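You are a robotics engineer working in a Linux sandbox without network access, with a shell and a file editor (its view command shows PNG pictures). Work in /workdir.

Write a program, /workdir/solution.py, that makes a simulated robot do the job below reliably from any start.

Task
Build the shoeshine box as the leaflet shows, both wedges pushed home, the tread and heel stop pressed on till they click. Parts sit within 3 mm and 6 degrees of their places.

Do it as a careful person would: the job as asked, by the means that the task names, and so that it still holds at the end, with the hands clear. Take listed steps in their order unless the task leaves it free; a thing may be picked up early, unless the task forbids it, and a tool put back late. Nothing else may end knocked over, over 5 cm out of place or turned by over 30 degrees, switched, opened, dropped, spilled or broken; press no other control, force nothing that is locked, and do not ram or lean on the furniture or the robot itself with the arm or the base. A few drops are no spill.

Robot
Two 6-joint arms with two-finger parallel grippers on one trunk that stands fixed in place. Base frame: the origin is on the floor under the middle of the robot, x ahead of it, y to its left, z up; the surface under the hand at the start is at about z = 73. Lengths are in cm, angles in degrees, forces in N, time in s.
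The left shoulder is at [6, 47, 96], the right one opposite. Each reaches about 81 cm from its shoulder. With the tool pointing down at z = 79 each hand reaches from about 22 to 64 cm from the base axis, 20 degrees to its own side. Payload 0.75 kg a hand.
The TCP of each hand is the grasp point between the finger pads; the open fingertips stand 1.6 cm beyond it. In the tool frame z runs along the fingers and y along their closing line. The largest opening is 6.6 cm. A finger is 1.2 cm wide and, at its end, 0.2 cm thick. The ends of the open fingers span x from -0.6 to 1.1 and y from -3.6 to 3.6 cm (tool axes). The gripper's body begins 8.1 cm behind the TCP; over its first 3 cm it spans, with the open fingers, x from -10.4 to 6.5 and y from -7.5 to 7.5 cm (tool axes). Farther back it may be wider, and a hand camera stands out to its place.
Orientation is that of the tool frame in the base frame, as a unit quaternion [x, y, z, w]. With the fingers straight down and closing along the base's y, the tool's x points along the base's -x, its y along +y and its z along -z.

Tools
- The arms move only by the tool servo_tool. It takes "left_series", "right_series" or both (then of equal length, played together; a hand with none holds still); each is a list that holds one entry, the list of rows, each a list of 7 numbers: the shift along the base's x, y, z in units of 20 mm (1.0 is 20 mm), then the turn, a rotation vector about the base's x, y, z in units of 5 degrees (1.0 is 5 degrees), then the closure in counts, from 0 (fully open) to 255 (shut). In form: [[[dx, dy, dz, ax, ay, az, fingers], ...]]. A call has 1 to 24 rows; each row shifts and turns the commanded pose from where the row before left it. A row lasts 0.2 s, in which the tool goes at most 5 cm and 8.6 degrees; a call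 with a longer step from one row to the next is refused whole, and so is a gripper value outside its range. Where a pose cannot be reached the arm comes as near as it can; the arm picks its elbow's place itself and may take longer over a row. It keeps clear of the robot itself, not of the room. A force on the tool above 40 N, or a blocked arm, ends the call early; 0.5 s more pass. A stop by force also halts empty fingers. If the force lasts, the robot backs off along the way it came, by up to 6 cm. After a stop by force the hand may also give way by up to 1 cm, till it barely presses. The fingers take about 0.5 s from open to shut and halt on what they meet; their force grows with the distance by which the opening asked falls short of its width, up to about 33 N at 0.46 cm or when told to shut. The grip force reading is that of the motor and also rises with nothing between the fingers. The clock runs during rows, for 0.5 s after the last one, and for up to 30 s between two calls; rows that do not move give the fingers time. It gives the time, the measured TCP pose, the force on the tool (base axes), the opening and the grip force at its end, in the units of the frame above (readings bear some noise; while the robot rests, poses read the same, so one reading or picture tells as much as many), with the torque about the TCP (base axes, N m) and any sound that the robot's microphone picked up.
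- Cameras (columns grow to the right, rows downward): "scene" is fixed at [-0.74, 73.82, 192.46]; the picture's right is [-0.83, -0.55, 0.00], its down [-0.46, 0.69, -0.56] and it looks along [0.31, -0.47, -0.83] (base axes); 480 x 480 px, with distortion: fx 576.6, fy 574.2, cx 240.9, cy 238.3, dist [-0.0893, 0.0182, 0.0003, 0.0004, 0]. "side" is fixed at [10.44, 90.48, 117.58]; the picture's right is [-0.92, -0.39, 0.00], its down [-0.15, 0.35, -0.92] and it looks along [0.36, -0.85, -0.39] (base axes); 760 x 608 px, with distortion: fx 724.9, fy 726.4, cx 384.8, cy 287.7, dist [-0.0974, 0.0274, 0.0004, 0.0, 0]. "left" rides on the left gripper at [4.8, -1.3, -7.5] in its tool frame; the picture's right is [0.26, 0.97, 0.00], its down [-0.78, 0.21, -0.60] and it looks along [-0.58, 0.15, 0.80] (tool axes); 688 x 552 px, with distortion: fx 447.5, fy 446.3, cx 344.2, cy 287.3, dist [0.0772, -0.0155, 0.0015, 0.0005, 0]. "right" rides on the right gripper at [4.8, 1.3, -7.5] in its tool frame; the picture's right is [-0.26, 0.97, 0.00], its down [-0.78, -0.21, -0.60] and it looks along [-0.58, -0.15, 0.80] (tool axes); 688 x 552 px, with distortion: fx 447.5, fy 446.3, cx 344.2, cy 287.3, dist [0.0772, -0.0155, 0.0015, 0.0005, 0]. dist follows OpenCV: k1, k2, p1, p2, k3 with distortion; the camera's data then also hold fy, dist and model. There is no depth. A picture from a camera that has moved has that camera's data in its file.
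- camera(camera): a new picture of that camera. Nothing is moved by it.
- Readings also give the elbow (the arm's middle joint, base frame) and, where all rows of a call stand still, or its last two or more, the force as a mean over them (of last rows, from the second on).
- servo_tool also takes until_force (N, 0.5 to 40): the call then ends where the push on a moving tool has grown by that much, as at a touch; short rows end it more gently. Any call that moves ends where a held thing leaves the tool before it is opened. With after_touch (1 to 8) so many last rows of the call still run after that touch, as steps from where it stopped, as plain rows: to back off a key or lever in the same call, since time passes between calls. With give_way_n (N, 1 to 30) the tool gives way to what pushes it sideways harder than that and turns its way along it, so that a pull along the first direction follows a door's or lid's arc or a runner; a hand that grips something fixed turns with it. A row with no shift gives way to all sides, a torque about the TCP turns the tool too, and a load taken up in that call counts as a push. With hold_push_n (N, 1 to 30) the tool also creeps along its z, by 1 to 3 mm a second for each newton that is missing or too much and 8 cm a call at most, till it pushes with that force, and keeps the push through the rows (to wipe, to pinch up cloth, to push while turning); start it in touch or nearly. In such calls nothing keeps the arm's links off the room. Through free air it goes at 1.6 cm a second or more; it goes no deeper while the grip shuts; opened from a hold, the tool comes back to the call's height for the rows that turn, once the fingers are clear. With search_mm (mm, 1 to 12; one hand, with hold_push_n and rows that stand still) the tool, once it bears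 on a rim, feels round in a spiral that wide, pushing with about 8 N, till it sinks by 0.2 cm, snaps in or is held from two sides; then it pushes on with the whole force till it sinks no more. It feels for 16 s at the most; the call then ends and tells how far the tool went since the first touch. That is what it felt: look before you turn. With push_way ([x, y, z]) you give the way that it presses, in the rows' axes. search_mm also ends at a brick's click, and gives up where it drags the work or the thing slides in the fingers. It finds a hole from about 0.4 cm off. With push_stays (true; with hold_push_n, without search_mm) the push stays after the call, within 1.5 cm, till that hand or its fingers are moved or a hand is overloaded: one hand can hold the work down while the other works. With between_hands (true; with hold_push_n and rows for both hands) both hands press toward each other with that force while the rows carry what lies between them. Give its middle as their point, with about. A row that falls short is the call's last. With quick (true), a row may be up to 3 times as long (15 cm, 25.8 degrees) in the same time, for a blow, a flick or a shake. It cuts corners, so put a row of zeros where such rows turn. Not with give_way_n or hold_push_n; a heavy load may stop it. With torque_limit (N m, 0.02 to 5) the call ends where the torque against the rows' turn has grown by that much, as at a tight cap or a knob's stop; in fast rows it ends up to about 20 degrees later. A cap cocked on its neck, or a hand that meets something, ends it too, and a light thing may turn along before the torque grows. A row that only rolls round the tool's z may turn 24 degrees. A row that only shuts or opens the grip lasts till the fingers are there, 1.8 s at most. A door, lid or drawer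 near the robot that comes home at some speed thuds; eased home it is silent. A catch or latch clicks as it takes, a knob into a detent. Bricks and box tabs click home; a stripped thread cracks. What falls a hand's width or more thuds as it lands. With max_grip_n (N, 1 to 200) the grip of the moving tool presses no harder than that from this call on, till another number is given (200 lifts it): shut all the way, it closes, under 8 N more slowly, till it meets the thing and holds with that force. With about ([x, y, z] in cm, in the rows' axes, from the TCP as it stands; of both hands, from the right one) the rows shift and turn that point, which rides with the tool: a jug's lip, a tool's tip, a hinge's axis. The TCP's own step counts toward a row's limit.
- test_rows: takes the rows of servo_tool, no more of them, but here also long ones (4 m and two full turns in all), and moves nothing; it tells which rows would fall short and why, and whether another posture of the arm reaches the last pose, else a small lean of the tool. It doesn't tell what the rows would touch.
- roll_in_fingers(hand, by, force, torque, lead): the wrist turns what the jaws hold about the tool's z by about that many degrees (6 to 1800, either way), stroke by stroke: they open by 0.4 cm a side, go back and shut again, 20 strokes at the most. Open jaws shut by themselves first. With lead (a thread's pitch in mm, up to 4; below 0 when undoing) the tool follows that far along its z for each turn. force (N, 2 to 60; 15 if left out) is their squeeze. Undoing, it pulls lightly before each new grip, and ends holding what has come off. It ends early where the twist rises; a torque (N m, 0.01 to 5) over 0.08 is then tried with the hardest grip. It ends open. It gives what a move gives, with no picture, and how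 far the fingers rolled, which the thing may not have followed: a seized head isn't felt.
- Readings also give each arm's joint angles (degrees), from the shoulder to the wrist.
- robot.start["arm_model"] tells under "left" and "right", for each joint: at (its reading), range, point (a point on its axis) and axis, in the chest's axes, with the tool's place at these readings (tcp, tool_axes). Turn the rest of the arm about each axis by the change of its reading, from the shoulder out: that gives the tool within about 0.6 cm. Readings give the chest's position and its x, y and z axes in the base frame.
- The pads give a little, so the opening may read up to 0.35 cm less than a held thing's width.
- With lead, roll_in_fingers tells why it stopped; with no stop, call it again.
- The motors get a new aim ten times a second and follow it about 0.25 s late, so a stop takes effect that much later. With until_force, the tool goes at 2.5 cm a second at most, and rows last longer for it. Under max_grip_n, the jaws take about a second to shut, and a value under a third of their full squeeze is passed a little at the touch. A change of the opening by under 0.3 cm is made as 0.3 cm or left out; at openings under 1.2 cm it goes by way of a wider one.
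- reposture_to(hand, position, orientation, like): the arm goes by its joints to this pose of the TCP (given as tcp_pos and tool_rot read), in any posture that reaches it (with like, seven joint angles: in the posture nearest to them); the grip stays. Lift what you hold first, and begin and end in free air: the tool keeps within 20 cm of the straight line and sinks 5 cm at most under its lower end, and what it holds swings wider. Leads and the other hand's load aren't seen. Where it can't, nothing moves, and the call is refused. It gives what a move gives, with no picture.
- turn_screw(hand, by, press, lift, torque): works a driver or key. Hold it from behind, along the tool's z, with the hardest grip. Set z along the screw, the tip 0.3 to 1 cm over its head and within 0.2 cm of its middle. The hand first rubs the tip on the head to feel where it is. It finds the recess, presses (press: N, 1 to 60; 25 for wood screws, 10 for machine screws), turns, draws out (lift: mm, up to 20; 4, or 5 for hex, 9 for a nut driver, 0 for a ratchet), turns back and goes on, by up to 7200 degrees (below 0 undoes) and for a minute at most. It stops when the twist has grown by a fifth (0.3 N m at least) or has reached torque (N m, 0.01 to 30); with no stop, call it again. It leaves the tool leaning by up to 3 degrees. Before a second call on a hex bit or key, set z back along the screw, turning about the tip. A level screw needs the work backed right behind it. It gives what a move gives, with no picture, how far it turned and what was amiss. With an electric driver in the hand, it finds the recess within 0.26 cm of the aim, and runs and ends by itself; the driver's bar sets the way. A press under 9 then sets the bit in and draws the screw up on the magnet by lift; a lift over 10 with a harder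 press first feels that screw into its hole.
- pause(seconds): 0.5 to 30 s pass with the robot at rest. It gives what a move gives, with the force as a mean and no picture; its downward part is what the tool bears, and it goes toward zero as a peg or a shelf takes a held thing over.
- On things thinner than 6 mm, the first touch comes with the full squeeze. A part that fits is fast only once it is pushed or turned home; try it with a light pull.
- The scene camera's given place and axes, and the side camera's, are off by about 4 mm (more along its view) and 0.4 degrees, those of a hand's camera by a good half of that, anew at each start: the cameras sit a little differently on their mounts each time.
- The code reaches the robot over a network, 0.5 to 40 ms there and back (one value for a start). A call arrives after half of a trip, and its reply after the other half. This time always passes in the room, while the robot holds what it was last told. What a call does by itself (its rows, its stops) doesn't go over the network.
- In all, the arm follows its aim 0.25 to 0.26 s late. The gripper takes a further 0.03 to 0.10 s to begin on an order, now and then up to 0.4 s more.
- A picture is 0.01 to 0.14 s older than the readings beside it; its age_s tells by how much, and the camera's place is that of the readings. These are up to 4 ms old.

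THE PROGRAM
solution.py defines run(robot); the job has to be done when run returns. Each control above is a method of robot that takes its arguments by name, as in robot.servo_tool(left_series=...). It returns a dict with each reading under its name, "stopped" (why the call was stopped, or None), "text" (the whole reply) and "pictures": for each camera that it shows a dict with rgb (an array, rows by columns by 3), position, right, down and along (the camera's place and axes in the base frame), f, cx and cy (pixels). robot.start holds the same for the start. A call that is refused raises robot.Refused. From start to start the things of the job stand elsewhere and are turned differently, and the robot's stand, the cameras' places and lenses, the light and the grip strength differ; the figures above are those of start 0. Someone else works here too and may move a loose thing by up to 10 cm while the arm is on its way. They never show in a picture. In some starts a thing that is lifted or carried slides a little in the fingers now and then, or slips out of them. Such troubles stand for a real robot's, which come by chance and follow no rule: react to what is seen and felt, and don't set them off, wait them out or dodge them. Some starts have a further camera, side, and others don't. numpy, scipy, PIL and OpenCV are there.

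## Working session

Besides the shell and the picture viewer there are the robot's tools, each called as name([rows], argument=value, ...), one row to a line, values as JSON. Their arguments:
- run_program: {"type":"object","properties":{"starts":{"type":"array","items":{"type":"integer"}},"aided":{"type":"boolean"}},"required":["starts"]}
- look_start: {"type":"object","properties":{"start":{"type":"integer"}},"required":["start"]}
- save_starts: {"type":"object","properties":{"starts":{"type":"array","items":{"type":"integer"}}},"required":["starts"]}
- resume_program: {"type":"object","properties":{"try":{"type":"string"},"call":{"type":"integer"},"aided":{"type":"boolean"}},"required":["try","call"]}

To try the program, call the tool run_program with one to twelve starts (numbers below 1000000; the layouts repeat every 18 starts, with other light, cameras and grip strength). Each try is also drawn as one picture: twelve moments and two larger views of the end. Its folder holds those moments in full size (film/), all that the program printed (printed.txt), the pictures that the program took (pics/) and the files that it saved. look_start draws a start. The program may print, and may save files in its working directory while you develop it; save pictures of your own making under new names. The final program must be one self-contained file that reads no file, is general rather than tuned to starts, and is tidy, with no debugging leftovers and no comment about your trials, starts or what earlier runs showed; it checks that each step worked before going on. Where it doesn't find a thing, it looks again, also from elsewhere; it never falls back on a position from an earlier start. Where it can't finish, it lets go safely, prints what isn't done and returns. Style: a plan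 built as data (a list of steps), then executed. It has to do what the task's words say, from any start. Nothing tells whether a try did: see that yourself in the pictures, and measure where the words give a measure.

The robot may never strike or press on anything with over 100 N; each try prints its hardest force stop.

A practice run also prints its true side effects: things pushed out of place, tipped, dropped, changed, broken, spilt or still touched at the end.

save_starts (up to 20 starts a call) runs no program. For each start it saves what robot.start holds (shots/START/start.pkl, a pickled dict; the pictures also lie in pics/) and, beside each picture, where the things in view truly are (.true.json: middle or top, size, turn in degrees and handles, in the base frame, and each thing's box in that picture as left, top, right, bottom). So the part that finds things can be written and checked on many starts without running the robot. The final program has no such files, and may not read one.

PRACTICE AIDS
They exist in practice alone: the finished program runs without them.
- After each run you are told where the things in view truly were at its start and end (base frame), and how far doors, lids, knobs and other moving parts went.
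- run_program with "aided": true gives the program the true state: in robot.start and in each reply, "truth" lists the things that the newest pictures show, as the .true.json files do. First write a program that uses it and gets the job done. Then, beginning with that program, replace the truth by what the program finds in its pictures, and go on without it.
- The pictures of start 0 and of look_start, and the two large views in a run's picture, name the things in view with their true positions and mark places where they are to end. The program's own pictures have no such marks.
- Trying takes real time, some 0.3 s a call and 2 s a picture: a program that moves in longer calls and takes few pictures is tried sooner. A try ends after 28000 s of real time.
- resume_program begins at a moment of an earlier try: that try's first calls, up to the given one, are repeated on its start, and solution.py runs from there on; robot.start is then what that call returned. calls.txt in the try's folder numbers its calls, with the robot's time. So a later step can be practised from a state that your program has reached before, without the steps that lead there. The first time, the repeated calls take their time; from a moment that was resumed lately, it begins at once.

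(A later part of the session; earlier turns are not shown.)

run_program(starts=[125,126,127,128,129,130,131,132,134], aided=true)

```text
start 125: the program ran to its end; ended at 3249 s after 1433 calls; force stops 0; side effects: none; picture: runs/032_start125/film.png
truly, at the start (base frame, cm): box floor middle [45.2, 8.3, 73.8], turned 102.0 degrees; red side board middle [24.9, 36.9, 77.3], turned -94.0 degrees; red side board middle [30.3, 36.5, 77.3], turned -94.0 degrees; divider middle [35.7, 36.2, 77.3], turned -94.0 degrees; divider middle [41.1, 35.8, 77.3], turned -94.0 degrees; end board middle [46.5, 35.4, 83.2], turned -94.0 degrees; end board middle [51.8, 35.1, 83.2], turned -94.0 degrees; bridge board middle [26.1, -1.1, 73.7], turned -88.0 degrees; red wedge middle [44.5, -10.3, 73.8], turned -175.0 degrees; pillar middle [48.0, -15.3, 75.8], turned -39.0 degrees; red wedge middle [33.3, -12.0, 73.8], turned 76.0 degrees; pillar middle [53.9, -12.1, 75.8], turned -167.0 degrees; footrest middle [27.0, -31.5, 73.6], turned -90.0 degrees; brass heel stop middle [32.9, -17.8, 73.7], turned 74.0 degrees; rubber tread middle [25.9, -23.7, 74.6], turned 63.0 degrees; board stand middle [38.4, 36.0, 74.6], turned -94.0 degrees
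truly, at the end (base frame, cm): box floor middle [42.1, 1.9, 73.8], turned 94.0 degrees; red side board middle [36.0, 1.5, 78.2], turned 94.0 degrees; red side board middle [48.3, 2.3, 78.2], turned 94.0 degrees; divider middle [41.9, 5.7, 78.2], turned -176.0 degrees; divider middle [42.4, -1.9, 78.2], turned -176.0 degrees; end board middle [41.4, 13.4, 82.9], turned 4.0 degrees; end board middle [42.9, -9.6, 82.9], turned -176.0 degrees; bridge board middle [42.1, 2.0, 88.9], turned -86.0 degrees; red wedge middle [41.3, 13.8, 90.4], turned 95.0 degrees; pillar middle [41.8, 7.0, 91.3], turned -90.0 degrees; red wedge middle [42.9, -9.9, 90.4], turned -86.0 degrees; pillar middle [42.5, -3.0, 91.3], turned -161.0 degrees; footrest middle [42.2, 2.0, 93.6], turned 95.0 degrees; brass heel stop middle [42.8, -5.6, 94.5], turned -85.0 degrees; rubber tread middle [41.7, 7.0, 94.2], turned -85.0 degrees; timer knob middle [29.5, 58.0, 73.9], turned -40.0 degrees

start 126: the program ran to its end; ended at 3154 s after 1385 calls; force stops 0; side effects: none; picture: runs/032_start126/film.png
truly, at the start (base frame, cm): box floor middle [47.6, 10.3, 73.8], turned -81.0 degrees; red side board middle [27.9, 36.3, 77.3], turned -90.0 degrees; red side board middle [33.3, 36.3, 77.3], turned -90.0 degrees; divider middle [38.7, 36.3, 77.3], turned -90.0 degrees; divider middle [44.1, 36.3, 77.3], turned -90.0 degrees; end board middle [49.5, 36.3, 83.2], turned -90.0 degrees; end board middle [54.9, 36.3, 83.2], turned -90.0 degrees; bridge board middle [25.3, 3.6, 73.7], turned -92.0 degrees; red wedge middle [32.8, -8.6, 73.8], turned -67.0 degrees; pillar middle [41.4, -9.1, 75.8], turned 8.0 degrees; red wedge middle [30.7, -36.2, 73.8], turned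 -79.0 degrees; pillar middle [52.0, -8.1, 75.8], turned 74.0 degrees; footrest middle [24.2, -24.6, 73.6], turned -88.0 degrees; brass heel stop middle [43.9, -15.4, 74.1], turned 90.0 degrees; rubber tread middle [27.9, 8.4, 74.5], turned 157.0 degrees; board stand middle [41.4, 36.3, 74.6], turned -90.0 degrees
truly, at the end (base frame, cm): box floor middle [43.9, 3.1, 73.8], turned -85.0 degrees; red side board middle [37.7, 2.6, 78.2], turned 95.0 degrees; red side board middle [50.0, 3.6, 78.2], turned 95.0 degrees; divider middle [43.6, 6.9, 78.2], turned -175.0 degrees; divider middle [44.2, -0.7, 78.2], turned -175.0 degrees; end board middle [42.9, 14.6, 82.9], turned 5.0 degrees; end board middle [44.8, -8.3, 83.0], turned -175.0 degrees; bridge board middle [43.8, 3.2, 88.9], turned -85.0 degrees; red wedge middle [42.8, 15.0, 90.4], turned 95.0 degrees; pillar middle [43.4, 8.2, 91.3], turned 122.0 degrees; red wedge middle [44.8, -8.6, 90.4], turned -85.0 degrees; pillar middle [44.3, -1.8, 91.3], turned 73.0 degrees; footrest middle [24.2, -24.6, 73.6], turned -88.0 degrees; brass heel stop middle [27.6, -3.8, 73.7], turned -68.0 degrees; rubber tread middle [54.3, 22.4, 73.8], turned -180.0 degrees; timer knob middle [29.5, 63.0, 73.9], turned -40.0 degrees

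start 127: the program ran to its end; ended at 2665 s after 1210 calls; force stops 0; side effects: none; picture: runs/032_start127/film.png
truly, at the start (base frame, cm): box floor middle [51.1, 4.5, 73.8], turned -100.0 degrees; red side board middle [31.0, 32.7, 77.3], turned -82.0 degrees; red side board middle [36.4, 33.4, 77.3], turned -82.0 degrees; divider middle [41.7, 34.2, 77.3], turned -82.0 degrees; divider middle [47.1, 34.9, 77.3], turned -82.0 degrees; end board middle [52.4, 35.7, 83.2], turned -82.0 degrees; end board middle [57.8, 36.4, 83.2], turned -82.0 degrees; bridge board middle [35.2, 0.0, 73.7], turned -92.0 degrees; red wedge middle [28.0, -8.3, 73.8], turned 57.0 degrees; pillar middle [66.3, -24.8, 75.8], turned -70.0 degrees; red wedge middle [41.6, -16.5, 73.8], turned -74.0 degrees; pillar middle [57.7, -15.9, 75.8], turned 142.0 degrees; footrest middle [30.2, -35.6, 73.6], turned 78.0 degrees; brass heel stop middle [58.6, -29.4, 75.1], turned -109.0 degrees; rubber tread middle [40.3, -27.5, 74.0], turned 42.0 degrees; board stand middle [44.4, 34.6, 74.6], turned -82.0 degrees
truly, at the end (base frame, cm): box floor middle [41.6, 1.7, 73.8], turned -86.0 degrees; red side board middle [35.5, 1.3, 78.2], turned 94.0 degrees; red side board middle [47.8, 2.1, 78.2], turned 94.0 degrees; divider middle [41.9, -2.1, 78.2], turned -176.0 degrees; divider middle [41.4, 5.4, 78.2], turned 4.0 degrees; end board middle [40.9, 13.1, 82.9], turned -176.0 degrees; end board middle [42.4, -9.8, 82.9], turned -176.0 degrees; bridge board middle [41.7, 1.7, 88.9], turned 94.0 degrees; red wedge middle [40.8, 13.5, 90.4], turned 94.0 degrees; pillar middle [42.0, -3.2, 91.3], turned -109.0 degrees; red wedge middle [42.5, -10.1, 90.4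], turned -85.0 degrees; pillar middle [41.4, 6.7, 91.3], turned -158.0 degrees; footrest middle [41.7, 1.8, 93.6], turned 94.0 degrees; brass heel stop middle [42.2, -5.8, 94.5], turned -88.0 degrees; rubber tread middle [41.4, 6.8, 94.2], turned -86.0 degrees; timer knob middle [34.5, 58.0, 73.9], turned -40.0 degrees

start 128: the program ran to its end; ended at 2710 s after 1261 calls; force stops 1, the hardest at 40 N; side effects: none; picture: runs/032_start128/film.png
truly, at the start (base frame, cm): box floor middle [51.0, 2.7, 73.8], turned -5.0 degrees; red side board middle [30.3, 28.4, 77.3], turned -90.0 degrees; red side board middle [35.7, 28.4, 77.3], turned -90.0 degrees; divider middle [41.1, 28.4, 77.3], turned -90.0 degrees; divider middle [46.5, 28.3, 77.3], turned -90.0 degrees; end board middle [51.9, 28.3, 83.2], turned -90.0 degrees; end board middle [57.3, 28.3, 83.2], turned -90.0 degrees; bridge board middle [29.7, -4.8, 73.7], turned -98.0 degrees; red wedge middle [44.1, -12.3, 73.8], turned -101.0 degrees; pillar middle [33.5, -39.7, 75.8], turned -6.0 degrees; red wedge middle [44.2, -26.9, 73.8], turned 144.0 degrees; pillar middle [53.2, -26.1, 75.8], turned 100.0 degrees; footrest middle [27.0, -41.8, 73.6], turned -90.0 degrees; brass heel stop middle [27.8, -20.4, 75.1], turned -96.0 degrees; rubber tread middle [22.8, -38.6, 73.9], turned -112.0 degrees; fittings board middle [46.5, -41.0, 74.2], turned -90.0 degrees
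truly, at the end (base frame, cm): box floor middle [46.3, 2.1, 73.8], turned -89.0 degrees; red side board middle [40.1, 2.0, 78.2], turned 91.0 degrees; red side board middle [52.5, 2.3, 78.2], turned -89.0 degrees; divider middle [46.4, -1.7, 78.2], turned 1.0 degrees; divider middle [46.2, 5.9, 78.2], turned 1.0 degrees; end board middle [46.6, -9.4, 82.9], turned -179.0 degrees; end board middle [46.1, 13.6, 82.9], turned -179.0 degrees; bridge board middle [46.4, 2.2, 88.9], turned -89.0 degrees; red wedge middle [46.1, 13.9, 90.4], turned 91.0 degrees; pillar middle [46.5, -2.8, 91.3], turned -96.0 degrees; red wedge middle [46.6, -9.7, 90.4], turned -87.0 degrees; pillar middle [46.2, 7.2, 91.3], turned 176.0 degrees; footrest middle [46.3, 2.3, 93.6], turned 91.0 degrees; brass heel stop middle [46.5, -5.3, 94.5], turned -89.0 degrees; rubber tread middle [46.2, 7.3, 94.2], turned 91.0 degrees; timer knob middle [29.5, 48.0, 73.9], turned -40.0 degrees

start 129: the program ran to its end; ended at 3078 s after 1444 calls; force stops 0; side effects: none; picture: runs/032_start129/film.png
truly, at the start (base frame, cm): box floor middle [56.7, -2.0, 73.8], turned -91.0 degrees; red side board middle [42.9, 28.6, 77.3], turned -100.0 degrees; red side board middle [48.2, 27.7, 77.3], turned -100.0 degrees; divider middle [53.6, 26.7, 77.3], turned -100.0 degrees; divider middle [58.9, 25.8, 77.3], turned -100.0 degrees; end board middle [64.2, 24.8, 83.2], turned -100.0 degrees; end board middle [69.5, 23.9, 83.2], turned -100.0 degrees; bridge board middle [34.8, -6.7, 73.7], turned -91.0 degrees; red wedge middle [51.2, -23.2, 73.8], turned 119.0 degrees; pillar middle [44.3, -29.1, 75.8], turned 22.0 degrees; red wedge middle [43.9, -36.9, 73.8],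 turned -42.0 degrees; pillar middle [33.4, -32.4, 75.8], turned -18.0 degrees; footrest middle [36.0, -52.3, 73.6], turned -89.0 degrees; brass heel stop middle [39.3, -35.9, 73.7], turned 2.0 degrees; rubber tread middle [53.4, -14.9, 75.5], turned -7.0 degrees; board stand middle [56.2, 26.2, 74.6], turned -100.0 degrees
truly, at the end (base frame, cm): box floor middle [47.4, -1.4, 73.8], turned -92.0 degrees; red side board middle [41.2, -1.2, 78.2], turned -92.0 degrees; red side board middle [53.6, -1.6, 78.2], turned -92.0 degrees; divider middle [47.3, -5.2, 78.2], turned -2.0 degrees; divider middle [47.6, 2.4, 78.2], turned -2.0 degrees; end board middle [47.0, -12.9, 82.9], turned 178.0 degrees; end board middle [47.7, 10.1, 83.0], turned 178.0 degrees; bridge board middle [47.3, -1.4, 88.9], turned -92.0 degrees; pillar middle [47.5, 3.6, 91.3], turned -63.0 degrees; red wedge middle [47.0, -13.2, 90.4], turned -92.0 degrees; pillar middle [47.2, -6.4, 91.3], turned -137.0 degrees; footrest middle [47.4, -1.4, 93.6], turned 89.0 degrees; brass heel stop middle [47.2, -9.0, 94.5], turned -90.0 degrees; rubber tread middle [47.5, 3.6, 94.2], turned 89.0 degrees; timer knob middle [39.5, 48.0, 73.9], turned -40.0 degrees; yellow cap middle [39.5, 56.0, 74.2], turned -90.0 degrees

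start 130: the program ran to its end; ended at 2984 s after 1364 calls; force stops 0; side effects: none; picture: runs/032_start130/film.png
truly, at the start (base frame, cm): box floor middle [49.9, 4.1, 73.8], turned -84.0 degrees; red side board middle [25.6, 39.5, 77.3], turned -86.0 degrees; red side board middle [31.0, 39.9, 77.3], turned -86.0 degrees; divider middle [36.4, 40.2, 77.3], turned -86.0 degrees; divider middle [41.8, 40.5, 77.3], turned -86.0 degrees; end board middle [47.2, 40.9, 83.2], turned -86.0 degrees; end board middle [52.6, 41.2, 83.2], turned -86.0 degrees; bridge board middle [26.4, 4.1, 73.7], turned -89.0 degrees; red wedge middle [35.1, 8.6, 73.8], turned 42.0 degrees; pillar middle [56.6, -14.6, 75.8], turned -64.0 degrees; red wedge middle [44.9, -41.2, 73.8], turned 54.0 degrees; pillar middle [33.2, -38.6, 75.8], turned -66.0 degrees; footrest middle [24.7, -26.3, 73.6], turned -93.0 degrees; brass heel stop middle [44.4, -15.7, 75.1], turned 73.0 degrees; rubber tread middle [44.7, -1.0, 75.5], turned -154.0 degrees; board stand middle [39.1, 40.4, 74.6], turned -86.0 degrees
truly, at the end (base frame, cm): box floor middle [42.6, 3.1, 73.8], turned -84.0 degrees; red side board middle [36.5, 2.5, 78.2], turned 96.0 degrees; red side board middle [48.8, 3.8, 78.2], turned 96.0 degrees; divider middle [42.3, 6.9, 78.2], turned -174.0 degrees; divider middle [43.0, -0.7, 78.2], turned -174.0 degrees; end board middle [41.5, 14.6, 83.0], turned 6.0 degrees; end board middle [43.8, -8.3, 82.9], turned -174.0 degrees; bridge board middle [42.7, 3.2, 88.9], turned -84.0 degrees; red wedge middle [41.4, 14.9, 90.4], turned 97.0 degrees; pillar middle [43.1, -1.8, 91.3], turned -70.0 degrees; red wedge middle [43.8, -8.6, 90.4], turned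 -84.0 degrees; pillar middle [42.2, 8.2, 91.3], turned 66.0 degrees; footrest middle [42.7, 3.2, 93.6], turned 95.0 degrees; brass heel stop middle [43.4, -4.3, 94.5], turned -85.0 degrees; rubber tread middle [42.2, 8.2, 94.2], turned 96.0 degrees; board stand middle [39.1, 40.4, 74.6], turned -86.0 degrees

start 131: the program ran to its end; ended at 2518 s after 1144 calls; force stops 0; side effects: none; picture: runs/032_start131/film.png
truly, at the start (base frame, cm): box floor middle [49.7, 2.8, 73.8], turned -110.0 degrees; red side board middle [42.1, 39.2, 77.3], turned -108.0 degrees; red side board middle [47.3, 37.5, 77.3], turned -108.0 degrees; divider middle [52.4, 35.9, 77.3], turned -108.0 degrees; divider middle [57.5, 34.2, 77.3], turned -108.0 degrees; end board middle [62.7, 32.6, 83.2], turned -108.0 degrees; end board middle [67.8, 30.9, 83.2], turned -108.0 degrees; bridge board middle [31.5, 0.5, 73.7], turned -93.0 degrees; red wedge middle [38.9, -30.3, 73.8], turned 114.0 degrees; pillar middle [63.5, -35.6, 75.8], turned -98.0 degrees; red wedge middle [38.4, -39.7, 73.8], turned -61.0 degrees; pillar middle [63.6, -26.8, 75.8], turned 156.0 degrees; footrest middle [30.9, -30.8, 73.6], turned -85.0 degrees; brass heel stop middle [34.4, -21.2, 74.1], turned 65.0 degrees; rubber tread middle [58.3, -6.7, 73.8], turned -68.0 degrees; fittings board middle [51.5, -31.0, 74.2], turned -90.0 degrees
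truly, at the end (base frame, cm): box floor middle [44.8, 1.6, 73.8], turned -88.0 degrees; red side board middle [38.7, 1.4, 78.2], turned -88.0 degrees; red side board middle [51.1, 1.9, 78.2], turned 92.0 degrees; divider middle [45.0, -2.2, 78.2], turned -178.0 degrees; divider middle [44.7, 5.4, 78.2], turned -178.0 degrees; end board middle [44.4, 13.1, 82.9], turned -178.0 degrees; end board middle [45.3, -9.9, 82.9], turned -178.0 degrees; bridge board middle [44.9, 1.7, 88.9], turned -88.0 degrees; red wedge middle [44.4, 13.5, 90.4], turned 92.0 degrees; pillar middle [45.1, -3.3, 91.3], turned -73.0 degrees; red wedge middle [45.3, -10.1, 90.4], turned -88.0 degrees; pillar middle [44.7, 6.7, 91.3], turned 149.0 degrees; footrest middle [44.9, 1.7, 93.6], turned 93.0 degrees; brass heel stop middle [45.3, -5.8, 94.5], turned 93.0 degrees; rubber tread middle [44.7, 6.7, 94.2], turned -87.0 degrees; timer knob middle [34.5, 58.0, 73.9], turned -40.0 degrees

start 132: the program ran to its end; ended at 2702 s after 1222 calls; force stops 0; side effects: none; picture: runs/032_start132/film.png
truly, at the start (base frame, cm): box floor middle [50.2, 0.6, 73.8], turned 96.0 degrees; red side board middle [34.4, 33.3, 77.3], turned -97.0 degrees; red side board middle [39.7, 32.7, 77.3], turned -97.0 degrees; divider middle [45.1, 32.1, 77.3], turned -97.0 degrees; divider middle [50.5, 31.5, 77.3], turned -97.0 degrees; end board middle [55.8, 30.9, 83.2], turned -97.0 degrees; end board middle [61.2, 30.3, 83.2], turned -97.0 degrees; bridge board middle [29.1, 1.0, 73.7], turned -79.0 degrees; red wedge middle [21.3, -35.8, 73.8], turned 93.0 degrees; pillar middle [32.4, -20.7, 75.8], turned -110.0 degrees; red wedge middle [37.9, -17.7, 73.8], turned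 -96.0 degrees; pillar middle [56.0, -30.7, 75.8], turned -164.0 degrees; footrest middle [27.1, -36.5, 73.6], turned -88.0 degrees; brass heel stop middle [46.7, -50.0, 73.7], turned -59.0 degrees; rubber tread middle [51.3, -18.6, 73.8], turned -93.0 degrees; board stand middle [47.8, 31.8, 74.6], turned -97.0 degrees
truly, at the end (base frame, cm): box floor middle [43.4, 2.3, 73.8], turned 93.0 degrees; red side board middle [37.3, 2.0, 78.2], turned -87.0 degrees; red side board middle [49.7, 2.6, 78.2], turned -87.0 degrees; divider middle [43.7, -1.5, 78.2], turned 3.0 degrees; divider middle [43.3, 6.0, 78.2], turned 3.0 degrees; end board middle [42.9, 13.8, 83.0], turned 3.0 degrees; end board middle [44.0, -9.2, 82.9], turned -177.0 degrees; bridge board middle [43.4, 2.3, 88.9], turned -87.0 degrees; red wedge middle [44.0, -9.5, 90.4], turned -87.0 degrees; pillar middle [43.1, 7.3, 91.3], turned 29.0 degrees; red wedge middle [42.8, 14.1, 90.4], turned 93.0 degrees; pillar middle [43.8, -2.7, 91.3], turned -178.0 degrees; footrest middle [43.4, 2.3, 93.6], turned 94.0 degrees; brass heel stop middle [44.0, -5.2, 94.5], turned -86.0 degrees; rubber tread middle [43.1, 7.3, 94.2], turned -86.0 degrees; timer knob middle [29.5, 53.0, 73.9], turned -40.0 degrees

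start 134: the program ran to its end; ended at 2728 s after 1227 calls; force stops 0; side effects: none; picture: runs/032_start134/film.png
truly, at the start (base frame, cm): box floor middle [58.4, 6.8, 73.8], turned 169.0 degrees; red side board middle [33.6, 27.2, 77.3], turned -90.0 degrees; red side board middle [39.0, 27.2, 77.3], turned -90.0 degrees; divider middle [44.4, 27.2, 77.3], turned -90.0 degrees; divider middle [49.8, 27.2, 77.3], turned -90.0 degrees; end board middle [55.2, 27.2, 83.2], turned -90.0 degrees; end board middle [60.6, 27.2, 83.2], turned -90.0 degrees; bridge board middle [35.1, -9.1, 73.7], turned -82.0 degrees; red wedge middle [50.6, -21.2, 73.8], turned 55.0 degrees; pillar middle [50.9, -27.4, 75.8], turned -95.0 degrees; red wedge middle [44.9, -27.7, 73.8], turned -18.0 degrees; pillar middle [57.4, -44.6, 76.1], turned -93.0 degrees; footrest middle [32.9, -40.8, 73.6], turned -67.0 degrees; brass heel stop middle [43.8, -47.6, 75.1], turned -159.0 degrees; rubber tread middle [30.7, -39.9, 75.0], turned -70.0 degrees; board stand middle [47.1, 27.2, 74.6], turned -90.0 degrees
truly, at the end (base frame, cm): box floor middle [42.5, -2.1, 73.8], turned -93.0 degrees; red side board middle [36.3, -1.7, 78.2], turned 87.0 degrees; red side board middle [48.7, -2.4, 78.2], turned -93.0 degrees; divider middle [42.3, -5.9, 78.2], turned -3.0 degrees; divider middle [42.8, 1.7, 78.2], turned -3.0 degrees; end board middle [41.9, -13.5, 82.9], turned 177.0 degrees; end board middle [43.1, 9.4, 82.9], turned 177.0 degrees; bridge board middle [42.6, -2.0, 88.9], turned 87.0 degrees; red wedge middle [43.2, 9.8, 90.4], turned 87.0 degrees; pillar middle [42.9, 3.0, 91.3], turned -107.0 degrees; red wedge middle [41.9, -13.8, 90.4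], turned -93.0 degrees; pillar middle [42.3, -7.0, 91.3], turned -38.0 degrees; footrest middle [42.6, -2.0, 93.6], turned 87.0 degrees; brass heel stop middle [42.2, -9.6, 94.5], turned -93.0 degrees; rubber tread middle [42.9, 3.0, 94.2], turned -93.0 degrees; timer knob middle [34.5, 48.0, 73.9], turned -40.0 degrees
```

```bash
cd /workdir; bash dev/sum.sh 032; grep -n "checkpoint put in the footrest" runs/032_start126/out.txt | head -2
```

```text
## 032_start125
143: lay the floor ready: the wedge is not where it was
731: put in the bridge: the left arm stopped: stopped in row 8 (left hand): the held thing left the tool; the commanded pose is now the measured one
1430 ==== checkpoint end clock 3235.1 cpu 503
rss 566 NOT DONE []
## 032_start126
1056: put in the footrest: the right arm stopped: right hand out of reach, approached as far as the arm can
1122: put in the footrest: the right arm stopped: right hand out of reach, approached as far as the arm can
1187: put in the footrest: the right arm stopped: right hand out of reach, approached as far as the arm can
1252: put in the footrest: the right arm stopped: right hand out of reach, approached as far as the arm can
1318: put in the footrest: the right arm stopped: right hand out of reach, approached as far as the arm can
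1384: put in the footrest: no hand gets at the footrest
1384 ==== checkpoint end clock 3148.6 cpu 429
rss 533 NOT DONE ['put in the footrest', 'put in the tread', 'put in the heel stop', 'press on the tread and t
## 032_start127
1207 ==== checkpoint end clock 2653.0 cpu 378
rss 508 NOT DONE []
## 032_start128
579: put in the bridge: the right arm stopped: stopped in row 10 (right hand): the force on the tool passed its limit at 40 N (the readings are from after the stop); the commanded pose is now the measured one
1257 ==== checkpoint end clock 2695.1 cpu 351
rss 531 NOT DONE []
## 032_start129
1139: put in the footrest: the right arm stopped: stopped in row 5 (right hand): the held thing left the tool; the commanded pose is now the measured one
1441 ==== checkpoint end clock 3065.4 cpu 335
rss 445 NOT DONE []
## 032_start130
558: put in the divider no. 2: the left arm stopped: stopped in row 6 (left hand): the held thing left the tool; the commanded pose is now the measured one
1153: put in the tread: the right arm stopped: stopped in row 5 (right hand): the held thing left the tool; the commanded pose is now the measured one
1361 ==== checkpoint end clock 2970.9 cpu 518
rss 528 NOT DONE []
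## 032_start131
1140 ==== checkpoint end clock 2503.9 cpu 302
rss 519 NOT DONE []
## 032_start132
575: put in the wedge no. 1: the wedge is not where it was
1218 ==== checkpoint end clock 2689.5 cpu 407
rss 525 NOT DONE []
## 032_start134
1224 ==== checkpoint end clock 2712.5 cpu 401
rss 522 NOT DONE []
357:1015 ==== checkpoint put in the footrest clock 2306.0 cpu 311
387:1061 ==== checkpoint put in the footrest clock 2426.6 cpu 337
```

```bash
cd /workdir && bash dev/cut.sh 032_start126 1015 1390 'hint\|stock\|found\|scan' 220 | head -120; echo; bash dev/cut.sh 032_start128 560 640 'hint\|found\|scan' 220 | head -50
```

```text
1015 fit 4 | side board 11 1884 0.81 [-0. 0.01 -0.02 -0.02 0. 0.03] | pillar 1 296 0.66 [-0. 0. -0.05 -0.19 0.08 0.01]
1015 fit 4 | pillar 1 313 0.68 [0.01 -0.01 0. 0.08 -0.15 -0.01]
1015 MISFIT pillar [-0.01 -0.05 0.03] [-0.13 0.04 0.12] 0.66
1015 ==== checkpoint put in the footrest clock 2306.0 cpu 311
1024 direct inf stop inf False
1024 move aside heel stop [29.89 -18.07 73.59]
1030 direct inf stop 7.14 [27.32 -3.71 73.64]
1030 grasp right heel stop 1.91 4.0 [0.01 -0.05 -1. ] [0. 0. -1.] [64.98 42.51 86.98 -3.43 48.9 131.18]
1032 fit 1 | heel stop 1 87 0.66 [-0.02 -0.02 -0.02 -0.1 -0.01 -0.13]
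1037 at grasp [-0.03 -0.03 0.07 -0.2 0.21 -0.09]
1038 closed 3.91 4.0 [-0.01 -0.02 0.08 -0.1 -0.03 -0.09]
1043 fit 1 | heel stop 1 73 0.71 [-0.03 0.04 -0.2 -3.47 -1.3 0.31]
1056 direct inf stop inf False
1056 rake footrest right [1. 0.02 0. ] [3. 0.07 0. ]
put in the footrest: the right arm stopped: right hand out of reach, approached as far as the arm can
1061 ==== checkpoint put in the footrest clock 2426.6 cpu 337
1115 ==== checkpoint put in the footrest clock 2534.2 cpu 344
1122 direct inf stop inf False
1122 rake footrest right [1. 0.02 0. ] [3. 0.06 0. ]
put in the footrest: the right arm stopped: right hand out of reach, approached as far as the arm can
1126 ==== checkpoint put in the footrest clock 2564.7 cpu 348
1180 ==== checkpoint put in the footrest clock 2672.2 cpu 362
1187 direct inf stop inf False
1187 rake footrest right [1. 0.02 0. ] [3. 0.06 0. ]
put in the footrest: the right arm stopped: right hand out of reach, approached as far as the arm can
1191 ==== checkpoint put in the footrest clock 2712.3 cpu 366
1245 ==== checkpoint put in the footrest clock 2818.6 cpu 384
1252 direct inf stop inf False
1252 rake footrest right [1. 0.02 0. ] [3. 0.07 0. ]
put in the footrest: the right arm stopped: right hand out of reach, approached as far as the arm can
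1256 ==== checkpoint put in the footrest clock 2859.3 cpu 388
1310 ==== checkpoint put in the footrest clock 2965.1 cpu 403
1318 direct inf stop inf False
1318 rake footrest right [-0. -0. -1.] [3. 0.05 0. ]
put in the footrest: the right arm stopped: right hand out of reach, approached as far as the arm can
1325 ==== checkpoint put in the footrest clock 3012.8 cpu 407
1378 ==== checkpoint put in the footrest clock 3117.9 cpu 428
1384 direct inf stop inf False
put in the footrest: no hand gets at the footrest
1384 ==== checkpoint end clock 3148.6 cpu 429
rss 533 NOT DONE ['put in the footrest', 'put in the tread', 'put in the heel stop', 'press on the tread and the heel stop']

 565 direct inf stop 12.6 [45.11 -19.29 73.64]
 565 grasp right heel stop 7.79 4.0 [0.07 0.59 -0.8 ] [0. 0.71 -0.71] [15.44 42.06 105.12 75.11 46.93 -132.58]
 568 fit 1 | heel stop 1 70 0.57 [0. -0.17 -0.02 0.18 0.03 -0.32]
 573 at grasp [0.02 0.1 -0.04 0.23 -0.11 0.3 ]
 574 closed 3.91 4.0 [0.05 0.1 -0.04 0.23 -0.06 0.14]
 579 fit 1 | heel stop 1 48 0.61 [-0. -0.09 -0.22 -1.7 -0.02 0.03]
 579 SLID heel stop 0.61 0.91 [-0.04 -0.25 -0.33 -23.05 -0.28 -0.43]
put in the bridge: the right arm stopped: stopped in row 10 (right hand): the force on the tool passed its limit at 40 N (the readings are from after the stop); the commanded pose is now the measured one
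 580 ==== checkpoint put in the bridge clock 1312.5 cpu 227
 609 stock [('side board', 0.84, 255), ('side board', 0.82, 268), ('divider', 0.91, 239), ('divider', 0.93, 219), ('end board', 0.84, 187), ('end board', 0.83, 298), ('floor', 0.75, 317)]
 609 ==== checkpoint put in the bridge clock 1374.3 cpu 231
 612 fit 1 | heel stop 1 51 0.88 [0.01 -0.05 0. -0.92 -0.36 -0.08]
 623 grasp left bridge 3.22 5.5 [-0.05 -0.38 -0.92] [0.01 -0.38 -0.92] [43.46 43.3 56.76 15.55 64.28 127.9 ]
 626 fit 1 | bridge 1 162 0.88 [-0.05 0.05 0. -0.05 0.02 -0.04]
 633 at grasp [-0.04 -0.06 -0.04 -0.02 0.19 -0.13]
 634 closed 5.42 5.5 [-0.04 -0.04 -0.05 0.14 0.02 -0.1 ]
```

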